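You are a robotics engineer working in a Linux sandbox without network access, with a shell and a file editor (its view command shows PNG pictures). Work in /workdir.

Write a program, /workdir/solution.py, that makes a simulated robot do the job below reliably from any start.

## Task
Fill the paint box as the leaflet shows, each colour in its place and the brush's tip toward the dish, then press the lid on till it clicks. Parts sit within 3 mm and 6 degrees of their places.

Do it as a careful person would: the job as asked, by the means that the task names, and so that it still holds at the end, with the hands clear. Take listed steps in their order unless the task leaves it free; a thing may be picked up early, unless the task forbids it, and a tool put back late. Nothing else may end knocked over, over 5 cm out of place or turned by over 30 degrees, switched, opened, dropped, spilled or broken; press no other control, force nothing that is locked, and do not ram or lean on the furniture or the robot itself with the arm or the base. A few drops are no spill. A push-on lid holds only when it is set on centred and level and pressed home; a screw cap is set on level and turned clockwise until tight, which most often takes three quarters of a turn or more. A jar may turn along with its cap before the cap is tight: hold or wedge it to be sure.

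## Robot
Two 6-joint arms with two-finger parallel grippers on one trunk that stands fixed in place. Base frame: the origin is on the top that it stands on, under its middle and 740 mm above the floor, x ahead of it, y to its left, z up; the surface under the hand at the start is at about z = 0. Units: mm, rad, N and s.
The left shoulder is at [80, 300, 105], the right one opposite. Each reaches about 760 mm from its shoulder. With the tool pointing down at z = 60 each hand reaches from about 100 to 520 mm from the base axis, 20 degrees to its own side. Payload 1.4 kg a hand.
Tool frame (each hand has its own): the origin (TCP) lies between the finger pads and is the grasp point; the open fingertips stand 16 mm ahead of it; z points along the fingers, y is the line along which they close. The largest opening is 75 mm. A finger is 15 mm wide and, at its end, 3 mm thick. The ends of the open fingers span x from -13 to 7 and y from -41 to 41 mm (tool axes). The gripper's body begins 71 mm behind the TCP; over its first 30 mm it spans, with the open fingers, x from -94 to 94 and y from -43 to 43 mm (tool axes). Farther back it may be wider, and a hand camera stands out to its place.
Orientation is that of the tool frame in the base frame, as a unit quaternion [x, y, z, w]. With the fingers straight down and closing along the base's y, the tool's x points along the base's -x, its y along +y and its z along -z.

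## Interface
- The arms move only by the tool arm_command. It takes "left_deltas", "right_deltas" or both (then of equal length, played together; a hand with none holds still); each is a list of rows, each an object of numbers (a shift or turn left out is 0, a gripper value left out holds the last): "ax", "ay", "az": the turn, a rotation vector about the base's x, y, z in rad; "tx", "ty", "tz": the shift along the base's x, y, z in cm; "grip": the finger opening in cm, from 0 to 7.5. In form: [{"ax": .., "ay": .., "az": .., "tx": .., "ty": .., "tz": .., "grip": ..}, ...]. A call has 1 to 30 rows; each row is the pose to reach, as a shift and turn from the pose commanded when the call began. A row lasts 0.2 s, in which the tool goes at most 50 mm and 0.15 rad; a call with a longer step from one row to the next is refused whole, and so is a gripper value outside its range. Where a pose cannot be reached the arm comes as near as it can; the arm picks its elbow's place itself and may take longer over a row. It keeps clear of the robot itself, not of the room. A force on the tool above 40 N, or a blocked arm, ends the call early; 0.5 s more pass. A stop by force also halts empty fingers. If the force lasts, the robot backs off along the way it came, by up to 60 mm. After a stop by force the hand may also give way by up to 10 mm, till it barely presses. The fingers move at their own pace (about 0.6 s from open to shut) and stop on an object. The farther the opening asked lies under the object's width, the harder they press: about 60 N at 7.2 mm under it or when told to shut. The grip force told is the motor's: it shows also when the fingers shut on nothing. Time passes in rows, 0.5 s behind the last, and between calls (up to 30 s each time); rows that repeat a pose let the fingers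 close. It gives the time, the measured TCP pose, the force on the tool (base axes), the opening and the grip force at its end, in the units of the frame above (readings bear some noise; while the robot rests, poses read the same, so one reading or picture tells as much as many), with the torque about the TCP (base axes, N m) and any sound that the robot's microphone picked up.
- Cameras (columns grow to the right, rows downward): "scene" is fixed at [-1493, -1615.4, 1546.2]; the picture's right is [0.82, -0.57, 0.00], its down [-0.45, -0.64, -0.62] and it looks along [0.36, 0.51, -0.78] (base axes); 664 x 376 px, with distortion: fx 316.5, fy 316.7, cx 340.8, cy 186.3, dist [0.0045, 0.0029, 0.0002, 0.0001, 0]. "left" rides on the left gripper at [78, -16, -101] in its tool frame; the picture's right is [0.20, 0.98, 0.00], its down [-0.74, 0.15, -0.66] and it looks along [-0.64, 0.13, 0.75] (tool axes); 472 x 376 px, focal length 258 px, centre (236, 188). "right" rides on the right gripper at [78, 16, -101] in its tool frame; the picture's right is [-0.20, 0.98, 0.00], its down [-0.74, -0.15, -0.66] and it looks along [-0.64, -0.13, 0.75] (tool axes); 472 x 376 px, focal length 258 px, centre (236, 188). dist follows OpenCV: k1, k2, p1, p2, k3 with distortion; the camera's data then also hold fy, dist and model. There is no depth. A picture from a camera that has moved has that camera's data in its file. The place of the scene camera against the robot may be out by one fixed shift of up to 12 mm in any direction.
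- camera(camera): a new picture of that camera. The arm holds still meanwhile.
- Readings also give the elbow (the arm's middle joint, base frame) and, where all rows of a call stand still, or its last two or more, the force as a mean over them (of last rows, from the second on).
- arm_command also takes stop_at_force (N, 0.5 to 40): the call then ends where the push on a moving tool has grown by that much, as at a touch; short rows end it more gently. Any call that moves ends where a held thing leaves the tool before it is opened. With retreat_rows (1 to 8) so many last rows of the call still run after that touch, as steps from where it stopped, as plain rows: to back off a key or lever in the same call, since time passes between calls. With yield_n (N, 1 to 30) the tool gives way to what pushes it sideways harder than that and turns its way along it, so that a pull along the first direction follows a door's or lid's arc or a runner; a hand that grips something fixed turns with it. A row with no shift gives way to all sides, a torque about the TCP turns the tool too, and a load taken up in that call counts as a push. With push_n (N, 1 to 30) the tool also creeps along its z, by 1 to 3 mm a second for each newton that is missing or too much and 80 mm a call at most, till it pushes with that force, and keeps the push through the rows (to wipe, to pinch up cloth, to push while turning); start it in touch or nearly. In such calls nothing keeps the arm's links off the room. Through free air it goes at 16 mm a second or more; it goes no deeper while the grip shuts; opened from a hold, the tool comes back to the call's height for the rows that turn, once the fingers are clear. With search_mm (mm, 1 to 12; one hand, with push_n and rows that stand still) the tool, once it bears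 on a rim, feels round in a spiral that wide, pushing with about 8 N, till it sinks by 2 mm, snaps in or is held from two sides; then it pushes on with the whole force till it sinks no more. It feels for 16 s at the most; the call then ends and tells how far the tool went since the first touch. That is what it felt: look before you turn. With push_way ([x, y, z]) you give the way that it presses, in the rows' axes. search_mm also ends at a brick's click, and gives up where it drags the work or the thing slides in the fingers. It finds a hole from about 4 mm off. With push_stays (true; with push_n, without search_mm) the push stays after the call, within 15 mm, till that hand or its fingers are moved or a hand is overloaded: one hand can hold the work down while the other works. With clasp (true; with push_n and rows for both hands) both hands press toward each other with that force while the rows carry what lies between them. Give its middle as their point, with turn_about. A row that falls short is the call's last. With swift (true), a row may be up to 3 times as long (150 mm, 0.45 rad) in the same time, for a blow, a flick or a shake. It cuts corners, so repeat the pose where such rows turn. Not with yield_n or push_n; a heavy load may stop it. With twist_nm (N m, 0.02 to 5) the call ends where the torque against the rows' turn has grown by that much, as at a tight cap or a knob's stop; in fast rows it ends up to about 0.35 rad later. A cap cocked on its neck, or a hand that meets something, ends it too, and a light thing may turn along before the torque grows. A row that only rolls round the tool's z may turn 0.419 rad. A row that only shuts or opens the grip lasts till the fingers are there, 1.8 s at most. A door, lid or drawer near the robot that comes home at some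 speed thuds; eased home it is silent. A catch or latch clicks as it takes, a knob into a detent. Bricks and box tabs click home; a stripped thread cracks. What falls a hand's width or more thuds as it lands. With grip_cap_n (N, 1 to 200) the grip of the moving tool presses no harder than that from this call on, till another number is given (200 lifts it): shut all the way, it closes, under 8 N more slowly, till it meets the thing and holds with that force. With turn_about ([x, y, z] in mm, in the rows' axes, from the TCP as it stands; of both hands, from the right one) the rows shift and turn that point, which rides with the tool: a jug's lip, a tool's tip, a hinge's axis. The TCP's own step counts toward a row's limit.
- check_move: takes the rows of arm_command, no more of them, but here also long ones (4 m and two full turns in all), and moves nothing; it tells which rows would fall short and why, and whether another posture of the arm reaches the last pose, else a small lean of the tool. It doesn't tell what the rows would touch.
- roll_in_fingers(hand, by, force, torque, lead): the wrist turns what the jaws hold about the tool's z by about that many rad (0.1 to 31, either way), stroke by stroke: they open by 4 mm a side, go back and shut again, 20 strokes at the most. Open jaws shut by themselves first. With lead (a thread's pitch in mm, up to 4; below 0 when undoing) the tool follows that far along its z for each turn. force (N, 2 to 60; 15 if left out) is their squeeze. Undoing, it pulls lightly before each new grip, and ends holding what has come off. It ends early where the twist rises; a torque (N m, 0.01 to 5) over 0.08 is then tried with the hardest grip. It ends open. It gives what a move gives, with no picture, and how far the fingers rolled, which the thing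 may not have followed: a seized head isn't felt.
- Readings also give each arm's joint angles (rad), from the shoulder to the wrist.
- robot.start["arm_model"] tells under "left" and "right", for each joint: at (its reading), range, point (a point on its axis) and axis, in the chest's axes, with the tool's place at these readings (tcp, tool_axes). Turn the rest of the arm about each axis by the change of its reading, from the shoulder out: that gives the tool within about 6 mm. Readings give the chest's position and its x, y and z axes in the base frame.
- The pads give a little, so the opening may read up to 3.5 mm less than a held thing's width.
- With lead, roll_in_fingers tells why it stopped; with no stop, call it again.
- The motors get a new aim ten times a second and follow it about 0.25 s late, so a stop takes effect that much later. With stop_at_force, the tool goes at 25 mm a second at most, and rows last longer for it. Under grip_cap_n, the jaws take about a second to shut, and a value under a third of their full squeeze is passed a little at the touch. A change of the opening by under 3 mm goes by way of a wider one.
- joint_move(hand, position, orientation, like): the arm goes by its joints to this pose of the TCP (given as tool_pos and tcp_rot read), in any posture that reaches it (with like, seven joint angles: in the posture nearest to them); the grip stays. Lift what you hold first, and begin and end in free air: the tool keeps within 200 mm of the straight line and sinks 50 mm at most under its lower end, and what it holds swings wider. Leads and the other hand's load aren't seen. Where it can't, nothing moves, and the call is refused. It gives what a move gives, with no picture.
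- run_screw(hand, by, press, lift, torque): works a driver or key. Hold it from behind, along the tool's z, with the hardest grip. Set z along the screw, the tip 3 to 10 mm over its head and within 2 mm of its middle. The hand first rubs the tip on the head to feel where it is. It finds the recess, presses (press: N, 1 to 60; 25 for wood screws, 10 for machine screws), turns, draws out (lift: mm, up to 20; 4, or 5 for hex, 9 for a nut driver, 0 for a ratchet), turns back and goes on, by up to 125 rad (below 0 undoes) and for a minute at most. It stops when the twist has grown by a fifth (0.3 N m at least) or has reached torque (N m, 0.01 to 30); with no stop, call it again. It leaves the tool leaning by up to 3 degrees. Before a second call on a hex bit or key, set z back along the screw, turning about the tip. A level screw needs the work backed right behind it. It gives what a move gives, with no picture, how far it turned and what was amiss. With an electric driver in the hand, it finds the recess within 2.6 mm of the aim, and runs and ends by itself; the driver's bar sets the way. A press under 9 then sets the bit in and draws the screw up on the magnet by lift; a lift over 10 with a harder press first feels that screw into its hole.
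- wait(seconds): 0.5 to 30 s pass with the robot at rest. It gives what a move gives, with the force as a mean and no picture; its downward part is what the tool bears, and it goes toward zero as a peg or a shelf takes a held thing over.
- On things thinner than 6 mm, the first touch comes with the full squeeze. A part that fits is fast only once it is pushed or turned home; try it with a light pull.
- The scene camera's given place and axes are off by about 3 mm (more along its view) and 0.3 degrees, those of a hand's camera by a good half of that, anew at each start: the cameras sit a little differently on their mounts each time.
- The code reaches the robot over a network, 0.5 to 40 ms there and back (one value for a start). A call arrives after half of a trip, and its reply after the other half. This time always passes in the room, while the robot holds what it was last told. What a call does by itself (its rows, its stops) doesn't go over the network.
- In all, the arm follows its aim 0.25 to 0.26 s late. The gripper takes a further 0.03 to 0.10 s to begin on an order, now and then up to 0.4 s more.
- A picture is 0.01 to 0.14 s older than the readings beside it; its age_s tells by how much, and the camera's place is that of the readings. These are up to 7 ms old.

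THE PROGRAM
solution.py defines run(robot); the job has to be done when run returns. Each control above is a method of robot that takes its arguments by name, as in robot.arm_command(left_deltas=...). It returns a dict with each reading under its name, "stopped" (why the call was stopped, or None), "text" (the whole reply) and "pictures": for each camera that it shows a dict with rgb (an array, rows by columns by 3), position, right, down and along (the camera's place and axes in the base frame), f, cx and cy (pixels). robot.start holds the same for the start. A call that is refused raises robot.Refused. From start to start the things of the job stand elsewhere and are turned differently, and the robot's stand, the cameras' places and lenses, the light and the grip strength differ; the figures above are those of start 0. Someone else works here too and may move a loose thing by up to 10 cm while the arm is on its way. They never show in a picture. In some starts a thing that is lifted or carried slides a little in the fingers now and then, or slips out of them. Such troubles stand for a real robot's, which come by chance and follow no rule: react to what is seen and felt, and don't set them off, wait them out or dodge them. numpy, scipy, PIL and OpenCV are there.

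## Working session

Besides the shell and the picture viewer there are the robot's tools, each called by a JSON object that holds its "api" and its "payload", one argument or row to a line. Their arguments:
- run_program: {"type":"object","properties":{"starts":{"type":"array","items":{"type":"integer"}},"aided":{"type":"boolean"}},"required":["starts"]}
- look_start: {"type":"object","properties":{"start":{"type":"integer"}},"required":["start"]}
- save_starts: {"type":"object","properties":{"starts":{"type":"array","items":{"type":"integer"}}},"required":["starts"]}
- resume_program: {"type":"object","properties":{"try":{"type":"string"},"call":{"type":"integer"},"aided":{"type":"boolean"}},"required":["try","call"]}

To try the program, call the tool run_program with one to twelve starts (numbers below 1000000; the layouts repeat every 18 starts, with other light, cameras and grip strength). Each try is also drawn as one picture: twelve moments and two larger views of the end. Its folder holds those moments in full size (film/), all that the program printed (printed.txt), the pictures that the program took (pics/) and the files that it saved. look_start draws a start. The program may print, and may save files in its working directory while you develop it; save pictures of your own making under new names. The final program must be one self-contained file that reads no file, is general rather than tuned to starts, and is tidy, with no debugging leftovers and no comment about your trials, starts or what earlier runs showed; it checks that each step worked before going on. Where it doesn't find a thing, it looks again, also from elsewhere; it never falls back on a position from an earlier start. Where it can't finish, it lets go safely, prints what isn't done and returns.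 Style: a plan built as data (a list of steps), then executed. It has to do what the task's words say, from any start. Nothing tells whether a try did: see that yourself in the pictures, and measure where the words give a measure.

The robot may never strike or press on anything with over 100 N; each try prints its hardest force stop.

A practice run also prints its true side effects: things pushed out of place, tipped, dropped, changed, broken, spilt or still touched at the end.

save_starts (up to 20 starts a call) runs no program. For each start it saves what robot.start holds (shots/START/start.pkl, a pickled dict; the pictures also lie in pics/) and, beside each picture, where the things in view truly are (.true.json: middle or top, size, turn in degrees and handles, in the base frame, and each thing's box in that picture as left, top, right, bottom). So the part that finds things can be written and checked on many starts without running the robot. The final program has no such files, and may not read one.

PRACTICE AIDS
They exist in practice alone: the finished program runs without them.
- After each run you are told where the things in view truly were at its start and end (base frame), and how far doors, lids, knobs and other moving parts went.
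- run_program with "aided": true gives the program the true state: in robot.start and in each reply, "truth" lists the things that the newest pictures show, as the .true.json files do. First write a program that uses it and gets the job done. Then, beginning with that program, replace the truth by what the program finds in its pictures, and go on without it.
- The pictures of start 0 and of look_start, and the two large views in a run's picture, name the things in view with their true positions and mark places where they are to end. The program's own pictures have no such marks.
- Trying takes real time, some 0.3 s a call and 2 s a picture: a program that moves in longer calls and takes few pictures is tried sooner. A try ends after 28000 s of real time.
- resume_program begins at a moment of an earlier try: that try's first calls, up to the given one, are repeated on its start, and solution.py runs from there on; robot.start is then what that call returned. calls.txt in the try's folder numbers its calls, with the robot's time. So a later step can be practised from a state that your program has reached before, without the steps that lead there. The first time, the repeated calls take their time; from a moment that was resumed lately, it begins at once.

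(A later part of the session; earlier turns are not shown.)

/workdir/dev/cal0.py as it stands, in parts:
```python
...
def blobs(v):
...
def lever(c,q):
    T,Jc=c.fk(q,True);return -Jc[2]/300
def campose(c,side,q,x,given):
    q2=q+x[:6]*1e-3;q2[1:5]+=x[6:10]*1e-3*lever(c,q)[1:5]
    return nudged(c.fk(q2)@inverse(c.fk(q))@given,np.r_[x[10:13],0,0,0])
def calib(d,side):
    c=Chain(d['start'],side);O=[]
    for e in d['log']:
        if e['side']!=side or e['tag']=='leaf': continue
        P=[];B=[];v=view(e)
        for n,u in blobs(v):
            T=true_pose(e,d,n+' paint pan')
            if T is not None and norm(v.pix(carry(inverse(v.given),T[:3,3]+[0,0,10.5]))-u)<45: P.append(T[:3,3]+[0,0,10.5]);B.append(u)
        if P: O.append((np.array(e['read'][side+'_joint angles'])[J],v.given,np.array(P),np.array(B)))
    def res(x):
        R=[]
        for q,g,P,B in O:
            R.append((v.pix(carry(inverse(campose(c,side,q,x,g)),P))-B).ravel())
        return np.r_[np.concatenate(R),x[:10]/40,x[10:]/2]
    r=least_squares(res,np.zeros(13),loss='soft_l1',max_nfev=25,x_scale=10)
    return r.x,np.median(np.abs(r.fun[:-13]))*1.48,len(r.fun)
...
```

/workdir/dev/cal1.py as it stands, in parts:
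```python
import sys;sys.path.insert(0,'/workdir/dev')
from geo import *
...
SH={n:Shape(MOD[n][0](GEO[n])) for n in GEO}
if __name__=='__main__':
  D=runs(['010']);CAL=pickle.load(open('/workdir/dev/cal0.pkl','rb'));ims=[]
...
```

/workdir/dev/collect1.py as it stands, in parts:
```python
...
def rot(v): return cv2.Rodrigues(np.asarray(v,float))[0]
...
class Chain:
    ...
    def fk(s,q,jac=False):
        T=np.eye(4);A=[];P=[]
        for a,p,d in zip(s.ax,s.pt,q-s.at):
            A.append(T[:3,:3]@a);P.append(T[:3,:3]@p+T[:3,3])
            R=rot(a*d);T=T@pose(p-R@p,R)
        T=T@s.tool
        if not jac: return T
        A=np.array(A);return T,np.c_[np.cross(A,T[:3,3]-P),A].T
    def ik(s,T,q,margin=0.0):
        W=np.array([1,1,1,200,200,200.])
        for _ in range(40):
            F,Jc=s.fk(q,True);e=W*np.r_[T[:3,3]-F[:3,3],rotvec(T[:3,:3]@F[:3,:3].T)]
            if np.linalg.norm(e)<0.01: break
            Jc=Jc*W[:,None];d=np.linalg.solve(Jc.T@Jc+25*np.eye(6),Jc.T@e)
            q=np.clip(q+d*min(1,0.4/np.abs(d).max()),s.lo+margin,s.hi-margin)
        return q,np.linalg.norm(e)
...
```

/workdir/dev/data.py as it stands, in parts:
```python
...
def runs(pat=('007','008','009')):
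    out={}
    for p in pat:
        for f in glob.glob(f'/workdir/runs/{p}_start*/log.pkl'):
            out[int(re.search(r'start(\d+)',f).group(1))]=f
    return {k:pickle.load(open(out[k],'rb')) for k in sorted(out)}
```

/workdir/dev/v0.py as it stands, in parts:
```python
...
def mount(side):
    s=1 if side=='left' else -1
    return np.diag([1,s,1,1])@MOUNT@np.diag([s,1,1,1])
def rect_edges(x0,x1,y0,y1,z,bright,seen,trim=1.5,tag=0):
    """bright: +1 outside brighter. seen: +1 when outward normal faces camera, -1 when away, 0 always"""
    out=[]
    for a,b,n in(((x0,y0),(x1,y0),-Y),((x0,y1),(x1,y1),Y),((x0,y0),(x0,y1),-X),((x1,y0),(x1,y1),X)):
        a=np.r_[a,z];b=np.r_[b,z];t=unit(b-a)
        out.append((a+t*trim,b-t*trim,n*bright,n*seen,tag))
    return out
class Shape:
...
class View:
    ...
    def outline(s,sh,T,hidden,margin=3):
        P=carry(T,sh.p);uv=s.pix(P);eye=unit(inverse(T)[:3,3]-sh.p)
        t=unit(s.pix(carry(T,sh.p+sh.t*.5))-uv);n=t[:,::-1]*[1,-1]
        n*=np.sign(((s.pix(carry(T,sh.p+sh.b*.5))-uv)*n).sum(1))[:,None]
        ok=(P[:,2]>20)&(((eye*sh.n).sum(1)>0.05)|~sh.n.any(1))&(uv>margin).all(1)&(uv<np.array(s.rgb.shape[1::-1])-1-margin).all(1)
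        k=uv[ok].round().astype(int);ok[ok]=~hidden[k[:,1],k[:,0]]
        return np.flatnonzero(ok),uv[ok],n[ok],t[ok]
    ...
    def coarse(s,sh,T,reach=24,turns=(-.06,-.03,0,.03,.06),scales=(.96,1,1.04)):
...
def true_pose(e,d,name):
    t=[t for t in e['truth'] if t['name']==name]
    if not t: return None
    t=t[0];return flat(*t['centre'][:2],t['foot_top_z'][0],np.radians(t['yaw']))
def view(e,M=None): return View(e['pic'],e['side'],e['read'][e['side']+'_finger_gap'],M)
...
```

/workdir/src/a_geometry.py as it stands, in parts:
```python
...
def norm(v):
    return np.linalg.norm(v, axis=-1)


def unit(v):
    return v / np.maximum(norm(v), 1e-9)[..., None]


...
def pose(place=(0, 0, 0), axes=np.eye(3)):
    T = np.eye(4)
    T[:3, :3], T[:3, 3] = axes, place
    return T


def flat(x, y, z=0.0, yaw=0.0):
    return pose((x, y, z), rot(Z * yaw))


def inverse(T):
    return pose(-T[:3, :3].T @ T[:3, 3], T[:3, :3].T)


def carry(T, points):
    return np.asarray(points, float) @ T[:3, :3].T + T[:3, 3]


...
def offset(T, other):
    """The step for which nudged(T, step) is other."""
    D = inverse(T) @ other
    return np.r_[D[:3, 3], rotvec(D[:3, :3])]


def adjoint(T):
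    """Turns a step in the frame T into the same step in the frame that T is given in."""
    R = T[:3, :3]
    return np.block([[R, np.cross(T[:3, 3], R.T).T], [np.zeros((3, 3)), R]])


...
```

View /tmp/m.png

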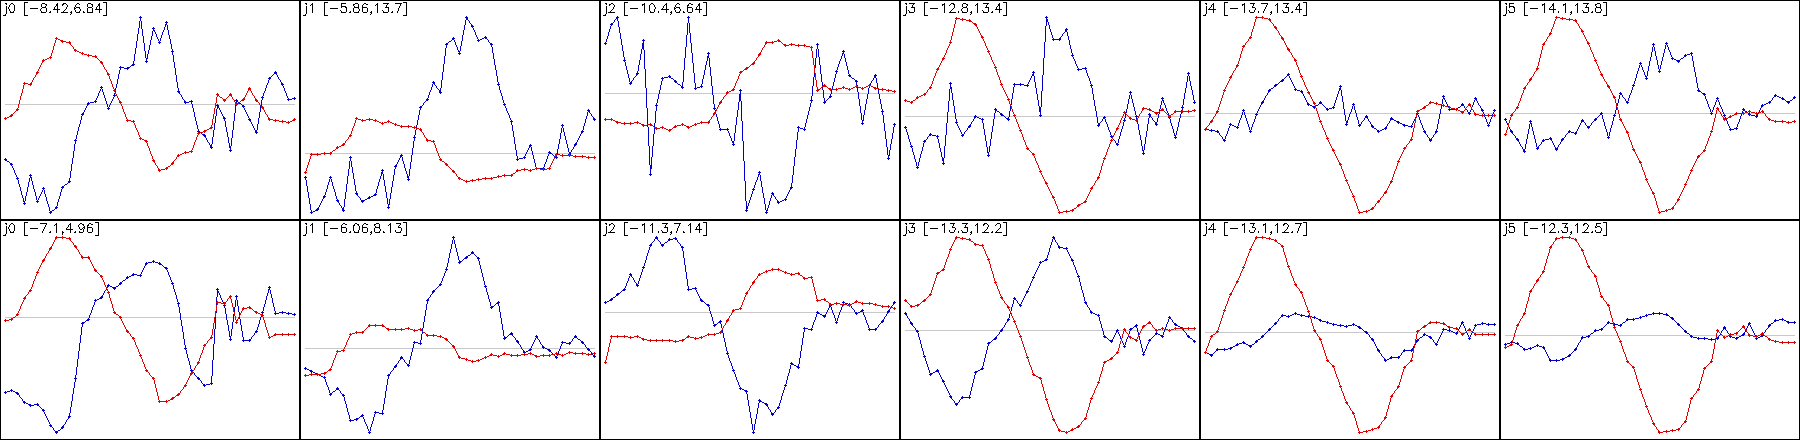

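```bash
cd /workdir; cat > dev/cal2.py <<'EOF'
import sys;sys.path.insert(0,'/workdir/dev')
from cal1 import *
def pan_e(p): return rect_edges(-p['a'],p['a'],-p['b'],p['b'],p['z'],1,0,1.2)+rect_edges(-p['A'],p['A'],-p['B'],p['B'],11,-1,0,1.5)
PAN=Shape(pan_e(dict(a=6.9,b=8.4,z=10.8,A=8.1,B=9.6)),step=1.5,chan='white')
def measure(d,side,camf,reach):
    c=Chain(d['start'],side);O=[]
    for k,e in enumerate(d['log']):
        if e['side']!=side or e['tag']=='leaf': continue
        v=view(e);q=np.array(e['read'][side+'_joint angles'])[J];q=c.ik(v.given@inverse(mount(side)),q)[0]
        hist=[m['q'] for m in d['mov'][:e['nmov']] if m['side']==side];lash=np.zeros(6)
        for a,b in zip([c.at]+hist,hist): lash=np.clip(lash+(b-a)/.004,-1,1)
        o=dict(q=q,lash=lash,given=v.given,k=k,fits=[],tag=e['tag']);cam=camf(c,o);B=blobs(v)
        for t in e['truth']:
            n=t['name'];W=true_pose(e,d,n);T=inverse(cam)@W
            if n in SH:
                sh=SH[n]
                if len(v.outline(sh,T,v.hand)[0])<.2*len(sh.p) or norm(T[:3,3])>450: continue
                f=v.fit(sh,T,np.diag([3e-3]*3+[200]*3),T=v.coarse(sh,T,reach),reaches=(4,3,3,2,2,1.5,1.5))
            elif n.endswith('pan'):
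                C=carry(T,[0,0,11]);u=v.pix(C);b=[b for m,b in B if n.startswith(m) and norm(b-u)<reach*1.5]
                if not b or C[2]<30: continue
                U=pose(axes=rot(np.cross(unit(C),unit(np.r_[(b[0]-v.c)/v.f,1]))))@T
                f=v.fit(PAN,U,np.diag([1e-2,1e-2,1,3000,3000,100]),reaches=(2,1.5,1.5))
            else: continue
            if f and f['q']>.8: o['fits'].append((n,W,f['T'],f['H']))
        if o['fits']: O.append(o)
    return c,O
if __name__=='__main__':
    D=runs();CAL=pickle.load(open('/workdir/dev/cal0.pkl','rb'));M={}
    for s in (1,4,5,7,9,11,13,14,16,17):
        M[s]=measure(D[s],'left',lambda c,o:campose(c,'left',o['q'],CAL[s,'left'],o['given']),18)
    pickle.dump(M,open('/workdir/dev/meas.pkl','wb'))
EOF
time python3 dev/cal2.py
cat > dev/cal3.py <<'EOF'
import sys;sys.path.insert(0,'/workdir/dev')
from cal2 import *
BL=dict(off=(6,40),tool=(3,5),toolr=(3,60),grav=(4,30),lash=(6,8),base=(3,10),scale=(6,20),harm=(12,15),gtool=(4,20))
def cam_model(c,o,P,side='left'):
    g=lambda k:P.get(k,np.zeros(BL[k][0]))
    q=o['q'];mid=np.array([0,0,1.6,1,1.57,0]);q2=q+1e-3*(g('off')+g('lash')*o['lash']+g('scale')*(q-mid)+g('harm')[:6]*np.sin(q)+g('harm')[6:]*np.cos(q))
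    if 'lev' not in o: o['lev']=lever(c,q)[1:5];o['g']=c.fk(q)[2,:3]
    q2[1:5]+=g('grav')*1e-3*o['lev'];b=g('base');t=g('gtool')*1e-3;gz=o['g']
    return pose([0,0,b[0]*.3],rot([b[1]*1e-3,b[2]*1e-3,0]))@c.fk(q2)@pose([0,0,-100])@pose(g('tool'),rot(g('toolr')*1e-3+[t[0]*gz[1],t[1]*gz[0]+t[2]*(gz[2]+1),t[3]*gz[1]]))@pose([0,0,100])@mount(side)
def solve(c,O,blocks):
    keys=sorted({(n,tuple(W[:2,3])) for o in O for n,W,_,_ in o['fits']});nx=sum(BL[b][0] for b in blocks)
    sig=np.r_[np.concatenate([[BL[b][1]]*BL[b][0] for b in blocks]),[.5,.5,.008]*len(keys)];x=np.zeros(len(sig))
    def un(x):
        P={};i=0
        for b in blocks: P[b]=x[i:i+BL[b][0]];i+=BL[b][0]
        return P
    for it in range(7):
        H=np.diag(sig**-2.);g=-H@x;R=[];E=[]
        for o in O:
            cam=cam_model(c,o,un(x))
            if it in(0,2): o['J']=np.array([offset(cam,cam_model(c,o,un(x+e*.1)))/.1 for e in np.eye(len(x))[:nx]]).T
            h=np.zeros((len(x)+6,)*2);gg=np.zeros(len(x)+6)
            for n,W,Tm,Hm in o['fits']:
                k=nx+3*keys.index((n,tuple(W[:2,3])));T=inverse(cam)@W@flat(x[k],x[k+1],0,x[k+2]);r=offset(T,Tm)
                A=np.zeros((6,len(x)+6));A[:,-6:]=-adjoint(inverse(T));A[:,:nx]=A[:,-6:]@o['J'];A[[0,1,5],[k,k+1,k+2]]=1
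                Hm=Hm@np.linalg.inv(np.eye(6)+np.diag([.15]*3+[.002 if 'paint pan' not in n else .1]*3)**2@Hm)
                r2=r-A[:,-6:]@o.get('e',np.zeros(6));chi=r2@Hm@r2;Hm=Hm/(1+chi/(30 if it>1 else 3000))
                h+=A.T@Hm@A;gg+=A.T@Hm@r
                P1,P2=T[:3,3],Tm[:3,3];R.append(norm(unit(P1)-unit(P2))*258)
            h[-6:,-6:]+=np.diag([1]*3+[1/.004**2]*3);K=np.linalg.inv(h[-6:,-6:]);o['K']=(K,h[-6:,:-6],gg[-6:])
            H+=h[:-6,:-6]-h[:-6,-6:]@K@h[-6:,:-6];g+=gg[:-6]-h[:-6,-6:]@K@gg[-6:]
        dx=np.linalg.solve(H,g);x=x+dx
        for o in O: K,a,b=o['K'];o['e']=K@(b-a@dx)
    E=np.array([o['e'] for o in O])
    for o in O: o['res']=o.pop('e')
    return un(x),np.median(R),np.sqrt((E**2).mean(0))*[1,1,1,1e3,1e3,1e3]
if __name__=='__main__':
    M=pickle.load(open('/workdir/dev/meas.pkl','rb'));np.set_printoptions(precision=1)
    for bl in sys.argv[1:]:
        out=[solve(*M[s],bl.split(',')) for s in list(M)[:7]]
        print(bl,np.array([o[1] for o in out]),np.median([o[2] for o in out],0))
    for b in out[0][0]: A=np.array([o[0][b] for o in out]);print(b,A.mean(0),A.std(0))
EOF
time OMP_NUM_THREADS=1 python3 dev/cal3.py off,tool off,tool,toolr off,tool,toolr,lash off,tool,toolr,lash,grav off,tool,toolr,lash,scale off,tool,toolr,lash,harm off,tool,toolr,lash,grav,base,scale,gtool
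```

```text
off,tool [2.3 1.8 2.1 1.7 2.6 2.3 6. ] [1.2 0.9 0.9 5.  4.5 3. ]
off,tool,toolr [2.1 1.6 2.2 1.7 2.6 2.3 6. ] [1.2 0.9 0.9 4.5 4.5 3.2]
off,tool,toolr,lash [2.  1.6 1.7 1.2 2.2 2.  5.6] [0.9 0.8 0.7 4.3 3.5 2.5]
off,tool,toolr,lash,grav [1.9 1.3 1.7 1.1 2.2 1.9 5.7] [0.9 0.9 0.6 4.  3.6 2.5]
off,tool,toolr,lash,scale [1.5 1.6 1.3 1.2 1.7 1.8 3.2] [0.7 0.7 0.6 3.8 2.7 3.2]
off,tool,toolr,lash,harm [1.5 1.4 1.2 1.1 1.7 1.8 3.2] [0.7 0.7 0.6 3.7 2.7 3.2]
off,tool,toolr,lash,grav,base,scale,gtool [1.2 1.  1.2 0.9 1.8 1.3 3.3] [0.7 0.7 0.6 2.7 2.4 2.9]
off [  5.9  16.5 -13.   20.2  22.3   2.3] [10.8 10.5 15.9 21.  24.4 17.1]
tool [-0.   0.5  1.2] [1.5 1.6 1.4]
toolr [ 1.4  4.4 -0.3] [ 2.7  2.1 27.1]
lash [-2.7 -0.5 -0.4 -2.  -1.9 -2.2] [0.4 1.  1.1 1.1 0.8 0.6]
grav [ 4.8 -3.8  5.8 21.9] [10.9  8.3  7.4 10. ]
base [ 2.7 -0.2 -5.5] [3.3 1.1 7.8]
scale [-9.  -6.2  3.5 -0.1 -3.9  2.8] [ 8.2 13.   2.4  5.4  3.9  2.5]
gtool [-18.6  13.3   4.7   1.4] [25.5  9.4  3.7  6.7]
real	0m25.160s
user	0m24.314s
sys	0m1.864s

real	0m14.992s
user	0m14.966s
sys	0m0.020s
```

```bash
cd /workdir && ls -la . src dev runs | head -120 && cat src/a_geometry.py
```

```text
.:
total 44
drwxr-xr-x  8 agent agent 4096 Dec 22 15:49 .
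drwxr-xr-x 22 root  root  4096 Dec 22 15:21 ..
drwxr-xr-x  2 agent agent 4096 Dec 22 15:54 dev
drwxr-xr-x  2 agent agent 4096 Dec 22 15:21 pics
drwxr-xr-x 36 agent agent 4096 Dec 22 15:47 runs
drwxr-xr-x 20 agent agent 4096 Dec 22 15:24 shots
-rw-r--r--  1 agent agent 4529 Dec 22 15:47 solution.py
drwxr-xr-x  2 agent agent 4096 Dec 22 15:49 src
drwxr-xr-x  3 agent agent 4096 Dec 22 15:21 start0

dev:
total 692
drwxr-xr-x 2 agent agent   4096 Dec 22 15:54 .
drwxr-xr-x 8 agent agent   4096 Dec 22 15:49 ..
-rw-r--r-- 1 agent agent   1669 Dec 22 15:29 base0.py
-rw-r--r-- 1 agent agent   3816 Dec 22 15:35 base1.py
-rw-r--r-- 1 agent agent   5453 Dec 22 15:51 cal0.pkl
-rw-r--r-- 1 agent agent   2557 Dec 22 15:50 cal0.py
-rw-r--r-- 1 agent agent   1339 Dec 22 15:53 cal1.py
-rw-r--r-- 1 agent agent   1934 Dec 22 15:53 cal2.py
-rw-r--r-- 1 agent agent   2819 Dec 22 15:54 cal3.py
-rw-r--r-- 1 agent agent   6119 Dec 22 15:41 collect1.py
-rw-r--r-- 1 agent agent    278 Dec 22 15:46 data.py
-rw-r--r-- 1 agent agent    955 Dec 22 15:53 geo.pkl
-rw-r--r-- 1 agent agent   3274 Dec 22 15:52 geo.py
-rw-r--r-- 1 agent agent   1451 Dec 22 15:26 kin.py
-rw-r--r-- 1 agent agent 628505 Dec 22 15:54 meas.pkl
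-rw-r--r-- 1 agent agent   1773 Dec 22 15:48 mont.py
-rw-r--r-- 1 agent agent   7200 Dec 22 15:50 v0.py

runs:
total 144
drwxr-xr-x 36 agent agent 4096 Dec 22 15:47 .
drwxr-xr-x  8 agent agent 4096 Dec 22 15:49 ..
drwxr-xr-x  3 agent agent 4096 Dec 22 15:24 002_start1
drwxr-xr-x  4 agent agent 4096 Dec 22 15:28 003_start0
drwxr-xr-x  4 agent agent 4096 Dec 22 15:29 004_start1
drwxr-xr-x  4 agent agent 4096 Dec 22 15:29 004_start19
drwxr-xr-x  4 agent agent 4096 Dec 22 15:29 004_start5
drwxr-xr-x  4 agent agent 4096 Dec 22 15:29 004_start9
drwxr-xr-x  4 agent agent 4096 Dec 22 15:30 005_start1
drwxr-xr-x  4 agent agent 4096 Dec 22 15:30 005_start19
drwxr-xr-x  4 agent agent 4096 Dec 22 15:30 005_start5
drwxr-xr-x  4 agent agent 4096 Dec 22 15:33 006_start0
drwxr-xr-x  4 agent agent 4096 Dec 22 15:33 006_start1
drwxr-xr-x  4 agent agent 4096 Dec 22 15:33 006_start2
drwxr-xr-x  4 agent agent 4096 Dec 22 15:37 007_start0
drwxr-xr-x  4 agent agent 4096 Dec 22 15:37 007_start1
drwxr-xr-x  4 agent agent 4096 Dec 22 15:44 008_start10
drwxr-xr-x  4 agent agent 4096 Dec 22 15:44 008_start11
drwxr-xr-x  4 agent agent 4096 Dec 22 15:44 008_start12
drwxr-xr-x  4 agent agent 4096 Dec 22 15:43 008_start13
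drwxr-xr-x  4 agent agent 4096 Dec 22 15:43 008_start2
drwxr-xr-x  4 agent agent 4096 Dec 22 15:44 008_start3
drwxr-xr-x  4 agent agent 4096 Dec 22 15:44 008_start4
drwxr-xr-x  4 agent agent 4096 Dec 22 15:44 008_start5
drwxr-xr-x  4 agent agent 4096 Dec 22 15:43 008_start6
drwxr-xr-x  4 agent agent 4096 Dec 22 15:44 008_start7
drwxr-xr-x  4 agent agent 4096 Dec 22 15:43 008_start8
drwxr-xr-x  4 agent agent 4096 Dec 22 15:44 008_start9
drwxr-xr-x  4 agent agent 4096 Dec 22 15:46 009_start14
drwxr-xr-x  4 agent agent 4096 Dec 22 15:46 009_start15
drwxr-xr-x  4 agent agent 4096 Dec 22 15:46 009_start16
drwxr-xr-x  4 agent agent 4096 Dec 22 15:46 009_start17
drwxr-xr-x  4 agent agent 4096 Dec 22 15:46 009_start18
drwxr-xr-x  4 agent agent 4096 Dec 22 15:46 009_start19
drwxr-xr-x  4 agent agent 4096 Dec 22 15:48 010_start13
drwxr-xr-x  4 agent agent 4096 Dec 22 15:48 010_start16

src:
total 12
drwxr-xr-x 2 agent agent 4096 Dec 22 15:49 .
drwxr-xr-x 8 agent agent 4096 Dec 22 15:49 ..
-rw-r--r-- 1 agent agent 1619 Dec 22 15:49 a_geometry.py
import itertools
from dataclasses import dataclass, field

import cv2
import numpy as np
from scipy.spatial.transform import Rotation

# ---------------------------------------------------------------- geometry (mm, rad)

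X, Y, Z = np.eye(3)
DOWN = np.diag([-1.0, 1.0, -1.0])


def norm(v):
    return np.linalg.norm(v, axis=-1)


def unit(v):
    return v / np.maximum(norm(v), 1e-9)[..., None]


def rot(vector):
    return cv2.Rodrigues(np.asarray(vector, float))[0]


def rotvec(matrix):
    return Rotation.from_matrix(matrix).as_rotvec()


def pose(place=(0, 0, 0), axes=np.eye(3)):
    T = np.eye(4)
    T[:3, :3], T[:3, 3] = axes, place
    return T


def flat(x, y, z=0.0, yaw=0.0):
    return pose((x, y, z), rot(Z * yaw))


def inverse(T):
    return pose(-T[:3, :3].T @ T[:3, 3], T[:3, :3].T)


def carry(T, points):
    return np.asarray(points, float) @ T[:3, :3].T + T[:3, 3]


def nudged(T, step):
    """T after a small shift and turn (six numbers) in its own frame."""
    return T @ pose(step[:3], rot(step[3:]))


def offset(T, other):
    """The step for which nudged(T, step) is other."""
    D = inverse(T) @ other
    return np.r_[D[:3, 3], rotvec(D[:3, :3])]


def adjoint(T):
    """Turns a step in the frame T into the same step in the frame that T is given in."""
    R = T[:3, :3]
    return np.block([[R, np.cross(T[:3, 3], R.T).T], [np.zeros((3, 3)), R]])


def yaw_of(T):
    return np.arctan2(T[1, 0] - T[0, 1], T[0, 0] + T[1, 1])


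def tilt_of(T):
    return np.arccos(np.clip(T[2, 2], -1, 1))


def wrap(angle, period=2 * np.pi):
    return (angle + period / 2) % period - period / 2
```

```bash
cd /workdir && cat dev/base1.py dev/collect1.py dev/data.py dev/mont.py
```

```text
import numpy as np, pickle, cv2
from scipy.spatial.transform import Rotation as Rot
DOWN=np.diag([-1.,1,-1]);J=[0,1,3,4,5,6]
def rot(v): return cv2.Rodrigues(np.asarray(v,float))[0]
def rotvec(R): return Rot.from_matrix(R).as_rotvec()
def pose(p=(0,0,0),R=np.eye(3)):
    T=np.eye(4);T[:3,:3]=R;T[:3,3]=p;return T
def ori(yaw,pitch=0,roll=0):
    y,p,r=np.radians([yaw,pitch,roll]);return rot([0,0,y])@rot([0,-p,0])@rot([r,0,0])@DOWN
class Chain:
    def __init__(s,start,side):
        m=start['arm_model'][side];c=np.array([0,0,105.])
        s.at=np.array(m['at'])[J];s.lo,s.hi=np.array(m['range'])[J].T
        s.pt=np.array(m['point'])[J]+c;a=np.array(m['axis'])[J];s.ax=a/np.linalg.norm(a,axis=1)[:,None]
        s.tool=pose(np.array(m['tcp'])+c,Rot.from_matrix(np.array(m['tool_axes']).T).as_matrix())
    def fk(s,q,jac=False):
        T=np.eye(4);A=[];P=[]
        for a,p,d in zip(s.ax,s.pt,q-s.at):
            A.append(T[:3,:3]@a);P.append(T[:3,:3]@p+T[:3,3])
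            R=rot(a*d);T=T@pose(p-R@p,R)
        T=T@s.tool
        if not jac: return T
        A=np.array(A);return T,np.c_[np.cross(A,T[:3,3]-P),A].T
    def ik(s,T,q,margin=0.0):
        W=np.array([1,1,1,200,200,200.])
        for _ in range(40):
            F,Jc=s.fk(q,True);e=W*np.r_[T[:3,3]-F[:3,3],rotvec(T[:3,:3]@F[:3,:3].T)]
            if np.linalg.norm(e)<0.01: break
            Jc=Jc*W[:,None];d=np.linalg.solve(Jc.T@Jc+25*np.eye(6),Jc.T@e)
            q=np.clip(q+d*min(1,0.4/np.abs(d).max()),s.lo+margin,s.hi-margin)
        return q,np.linalg.norm(e)
LOG=[];TR={};MOV=[]
def note(o):
    for t in o.get('truth',[]): TR[t['name']+('R' if 'tray' in t['name'] and t['centre'][1]<150 else '')]=t
class Arm:
    def __init__(s,robot,side):
        s.r=robot;s.side=side;s.o=robot.start;note(robot.start);s.c=Chain(robot.start,side)
        s.cam=np.array([78,-16 if side=='left' else 16,-101.])
        s.q=s.c.at.copy();s.T=s.c.fk(s.q);s.base=s.c.pt[0]*[1,1,0]
    def read(s): return np.array(s.o[s.side+'_joint angles'])[J]
    def play(s,Ts,grip=None,**kw):
        rows=[]
        for T in Ts:
            t=(T[:3,3]-s.T[:3,3])/10;a=rotvec(T[:3,:3]@s.T[:3,:3].T)
            row=dict(tx=t[0],ty=t[1],tz=t[2],ax=a[0],ay=a[1],az=a[2])
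            if grip is not None: row['grip']=grip/10
            rows.append({k:float(v) for k,v in row.items()})
        o=s.o=s.r.arm_command(**{s.side+'_deltas':rows},**kw)
        s.T=Ts[-1]
        ex=[l for l in o['text'].split('\n') if 'reach' in l or 'stop' in l or 'sound' in l or 'heard' in l]
        if ex: print('NOTE',ex)
        if 'now the measured' in o['text'] or 'out of reach' in o['text']: s.T=s.c.fk(s.read())
        s.q=s.c.ik(s.T,s.read())[0]
        MOV.append(dict(side=s.side,qc=s.q.copy(),q=s.read(),read={k:v for k,v in o.items() if k not in('pictures','truth')}))
        return o
    def goq(s,q,grip=None,hold=1,**kw):
        n=1
        while True:
            Ts=[s.c.fk(s.q+(q-s.q)*i/n) for i in range(n+1)]
            if all(np.linalg.norm(a[:3,3]-b[:3,3])<40 and np.linalg.norm(rotvec(a[:3,:3]@b[:3,:3].T))<.14 for a,b in zip(Ts,Ts[1:])): break
            n+=1
        Ts=Ts[1:]+[Ts[-1]]*hold
        for i in range(0,len(Ts),20): o=s.play(Ts[i:i+20],grip,**kw)
        return o
    def go(s,p,R=None,**kw):
        q,e=s.c.ik(pose(p,s.T[:3,:3] if R is None else R),s.q,0.02)
        if e>1: print('unreachable',np.round(p),round(e));return None
        return s.goq(q,**kw)
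    def snap(s,tag=''):
        o=s.r.camera(camera=s.side);note(o)
        LOG.append(dict(tag=tag,side=s.side,pic=o['pictures'][s.side],truth=o.get('truth'),read={k:v for k,v in s.o.items() if k not in('pictures','truth')},qc=s.q.copy(),nmov=len(MOV)))
        return o
def save(robot):
    pickle.dump(dict(log=LOG,truth=TR,mov=MOV,start=robot.start),open('log.pkl','wb'))
import numpy as np, pickle, cv2
from scipy.spatial.transform import Rotation as Rot
DOWN=np.diag([-1.,1,-1]);J=[0,1,3,4,5,6]
def rot(v): return cv2.Rodrigues(np.asarray(v,float))[0]
def rotvec(R): return Rot.from_matrix(R).as_rotvec()
def pose(p=(0,0,0),R=np.eye(3)):
    T=np.eye(4);T[:3,:3]=R;T[:3,3]=p;return T
def ori(yaw,pitch=0,roll=0):
    y,p,r=np.radians([yaw,pitch,roll]);return rot([0,0,y])@rot([0,-p,0])@rot([r,0,0])@DOWN
class Chain:
    def __init__(s,start,side):
        m=start['arm_model'][side];c=np.array([0,0,105.])
        s.at=np.array(m['at'])[J];s.lo,s.hi=np.array(m['range'])[J].T
        s.pt=np.array(m['point'])[J]+c;a=np.array(m['axis'])[J];s.ax=a/np.linalg.norm(a,axis=1)[:,None]
        s.tool=pose(np.array(m['tcp'])+c,Rot.from_matrix(np.array(m['tool_axes']).T).as_matrix())
    def fk(s,q,jac=False):
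        T=np.eye(4);A=[];P=[]
        for a,p,d in zip(s.ax,s.pt,q-s.at):
            A.append(T[:3,:3]@a);P.append(T[:3,:3]@p+T[:3,3])
            R=rot(a*d);T=T@pose(p-R@p,R)
        T=T@s.tool
        if not jac: return T
        A=np.array(A);return T,np.c_[np.cross(A,T[:3,3]-P),A].T
    def ik(s,T,q,margin=0.0):
        W=np.array([1,1,1,200,200,200.])
        for _ in range(40):
            F,Jc=s.fk(q,True);e=W*np.r_[T[:3,3]-F[:3,3],rotvec(T[:3,:3]@F[:3,:3].T)]
            if np.linalg.norm(e)<0.01: break
            Jc=Jc*W[:,None];d=np.linalg.solve(Jc.T@Jc+25*np.eye(6),Jc.T@e)
            q=np.clip(q+d*min(1,0.4/np.abs(d).max()),s.lo+margin,s.hi-margin)
        return q,np.linalg.norm(e)
LOG=[];TR={};MOV=[]
def note(o):
    for t in o.get('truth',[]): TR[t['name']+('R' if 'tray' in t['name'] and t['centre'][1]<150 else '')]=t
class Arm:
    def __init__(s,robot,side):
        s.r=robot;s.side=side;s.o=robot.start;note(robot.start);s.c=Chain(robot.start,side)
        s.cam=np.array([78,-16 if side=='left' else 16,-101.])
        s.q=s.c.at.copy();s.T=s.c.fk(s.q);s.base=s.c.pt[0]*[1,1,0]
    def read(s): return np.array(s.o[s.side+'_joint angles'])[J]
    def play(s,Ts,grip=None,**kw):
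        rows=[]
        for T in Ts:
            t=(T[:3,3]-s.T[:3,3])/10;a=rotvec(T[:3,:3]@s.T[:3,:3].T)
            row=dict(tx=t[0],ty=t[1],tz=t[2],ax=a[0],ay=a[1],az=a[2])
            if grip is not None: row['grip']=grip/10
            rows.append({k:float(v) for k,v in row.items()})
        o=s.o=s.r.arm_command(**{s.side+'_deltas':rows},**kw)
        s.T=Ts[-1]
        ex=[l for l in o['text'].split('\n') if 'reach' in l or 'stop' in l or 'sound' in l or 'heard' in l]
        if ex: print('NOTE',ex)
        if 'now the measured' in o['text'] or 'out of reach' in o['text']: s.T=s.c.fk(s.read())
        s.q=s.c.ik(s.T,s.read())[0]
        MOV.append(dict(side=s.side,qc=s.q.copy(),q=s.read(),read={k:v for k,v in o.items() if k not in('pictures','truth')}))
        return o
    def goq(s,q,grip=None,hold=1,**kw):
        n=1
        while True:
            Ts=[s.c.fk(s.q+(q-s.q)*i/n) for i in range(n+1)]
            if all(np.linalg.norm(a[:3,3]-b[:3,3])<40 and np.linalg.norm(rotvec(a[:3,:3]@b[:3,:3].T))<.14 for a,b in zip(Ts,Ts[1:])): break
            n+=1
        Ts=Ts[1:]+[Ts[-1]]*hold
        for i in range(0,len(Ts),20): o=s.play(Ts[i:i+20],grip,**kw)
        return o
    def go(s,p,R=None,**kw):
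        q,e=s.c.ik(pose(p,s.T[:3,:3] if R is None else R),s.q,0.02)
        if e>1: print('unreachable',np.round(p),round(e));return None
        return s.goq(q,**kw)
    def snap(s,tag=''):
        o=s.r.camera(camera=s.side);note(o)
        LOG.append(dict(tag=tag,side=s.side,pic=o['pictures'][s.side],truth=o.get('truth'),read={k:v for k,v in s.o.items() if k not in('pictures','truth')},qc=s.q.copy(),nmov=len(MOV)))
        return o
def save(robot):
    pickle.dump(dict(log=LOG,truth=TR,mov=MOV,start=robot.start),open('log.pkl','wb'))
def run(robot):
    L=Arm(robot,'left');Rr=Arm(robot,'right')
    def close(a,p,yaw,z,g,tag,mod=180):
        p=np.array([p[0],p[1],z],float);d=p-a.base;phi=np.degrees(np.arctan2(d[1],d[0]))
        if np.hypot(d[0],d[1])>440 or np.hypot(d[0],d[1])<170: return
        yaw=(yaw-phi+mod/2)%mod-mod/2+phi
        if a.c.ik(pose([p[0],p[1],max(75,z)],ori(yaw)),a.q,.02)[1]>1: return
        if a.T[2,3]<70:a.go([a.T[0,3],a.T[1,3],75],hold=0)
        a.go([p[0],p[1],max(75,z)],ori(yaw),hold=0,grip=g)
        a.go(p,ori(yaw),grip=g);a.snap(tag)
    PARK=np.array([-.6,-.3,2.0,1.4,1.57,0])
    L.goq(PARK,grip=0)
    for j in (-.8,-.35,.1,.55): Rr.goq(np.array([j,-.1,1.9,1.25,.7,1.8]),grip=0);Rr.snap('over')
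    for j in (.1,-.6): Rr.goq(np.array([j,-.5,2.1,1.45,.7,1.3]));Rr.snap('over')
    Rr.goq(np.array([.6,-.3,2.0,1.35,2.44,-1.4]));Rr.snap('over')
    Rr.goq(PARK)
    for j in (-1.3,-.9,-.45,0,.45): L.goq(np.array([j,-.1,1.9,1.25,.7,1.8]));L.snap('over')
    for j in (-.3,-1.0): L.goq(np.array([j,-.5,2.1,1.45,.7,1.3]));L.snap('over')
    for j in (-.1,.6): L.goq(np.array([j,-.1,1.9,1.3,2.44,-1.5]));L.snap('over')
    c=np.array(TR['paint box leaflet']['centre']);c[0]-=25
    n=np.array([-.87,0,.5]);up=np.array([.5,0,.87])
    L.go((380,280,240),ori(0,45),hold=0,grip=0)
    R=ori(-22,35);L.go(c+n*270+up*10+[0,30,0]-R@L.cam,R);L.snap('leaf')
    L.go((330,280,200),ori(0,20),hold=0)
    L.go((300,200,150),ori(0,0),grip=75);L.snap('mid')
    b=TR['paint box'];c=np.array(b['centre']);u=np.array([np.cos(np.radians(b['yaw'])),np.sin(np.radians(b['yaw'])),0])
    close(L,c,b['yaw']+90,110,75,'box');close(L,c,b['yaw'],90,40,'box')
    for s in(-90,0,90): close(L,c+u*s,b['yaw'],50,30,'box')
    for s in(-80,80): close(L,c+u*s,b['yaw']+90,50,75,'box')
    for name,dy,z,g in(('pan rail',0,50,40),('pan rail',90,50,75),('paint box lid',0,70,75),('paint brush',0,60,25),('paint brush',90,60,75)):
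        if name in TR: t=TR[name];close(L,t['centre'],t['yaw']+dy,z,g,name)
    for a in(L,Rr):
        for name,t in list(TR.items()):
            if (name.endswith('paint pan') or 'dish' in name) and (t['centre'][1]>30)==(a is L):
                close(a,t['centre'],t['yaw'],55,55 if 'dish' in name else 35,name)
        a.go([a.T[0,3],a.T[1,3],80],hold=0)
        a.goq(PARK)
    save(robot)
import pickle,glob,re
def runs(pat=('007','008','009')):
    out={}
    for p in pat:
        for f in glob.glob(f'/workdir/runs/{p}_start*/log.pkl'):
            out[int(re.search(r'start(\d+)',f).group(1))]=f
    return {k:pickle.load(open(out[k],'rb')) for k in sorted(out)}
import sys,cv2,numpy as np,glob
def montage(ims,cols,labels=None):
    h=max(i.shape[0] for i in ims);w=max(i.shape[1] for i in ims)
    rows=(len(ims)+cols-1)//cols
    M=np.zeros((rows*h,cols*w,3),np.uint8)
    for k,i in enumerate(ims):
        i=i.copy()
        if i.ndim==2:i=cv2.cvtColor(i,cv2.COLOR_GRAY2BGR)
        if labels: cv2.putText(i,str(labels[k]),(3,14),0,0.5,(0,0,0),3);cv2.putText(i,str(labels[k]),(3,14),0,0.5,(0,255,255),1)
        M[k//cols*h:k//cols*h+i.shape[0],k%cols*w:k%cols*w+i.shape[1]]=i
    return M
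if __name__=='__main__':
    out,cols,scale=sys.argv[1],int(sys.argv[2]),float(sys.argv[3]);fs=sys.argv[4:]
    ims=[]
    for f in fs:
        i=cv2.imread(f)
        if 'left' in f or 'right' in f: i=i[::-1,::-1]
        ims.append(cv2.resize(i,None,fx=scale,fy=scale,interpolation=cv2.INTER_CUBIC if scale>1 else cv2.INTER_AREA))
    cv2.imwrite(out,montage(ims,cols,[f.split('/')[-1][:-4] for f in fs]))
def plot(series,w=300,h=220,title=''):
    im=np.full((h,w,3),255,np.uint8);cols=[(200,0,0),(0,0,220),(0,150,0),(0,0,0)]
    S=[(np.arange(len(s)),np.asarray(s)) if not isinstance(s,tuple) else s for s in series]
    xs=np.concatenate([s[0] for s in S]);ys=np.concatenate([s[1] for s in S]);lo,hi=np.nanmin(ys),np.nanmax(ys);x0,x1=xs.min(),xs.max()
    P=lambda x,y:(int(5+(x-x0)/(x1-x0+1e-9)*(w-10)),int(h-8-(y-lo)/(hi-lo+1e-9)*(h-25)))
    cv2.line(im,P(x0,0),P(x1,0),(200,200,200))
    for (x,y),c,o in zip(S,cols,series):
        pts=[P(a,b) for a,b in zip(x,y) if np.isfinite(b)]
        if not isinstance(o,tuple): cv2.polylines(im,[np.array(pts)],False,c)
        for p in pts: cv2.circle(im,p,1,c,-1)
    cv2.putText(im,f'{title} [{lo:.3g},{hi:.3g}]',(3,12),0,.42,(0,0,0));cv2.rectangle(im,(0,0),(w-1,h-1),(0,0,0));return im
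```

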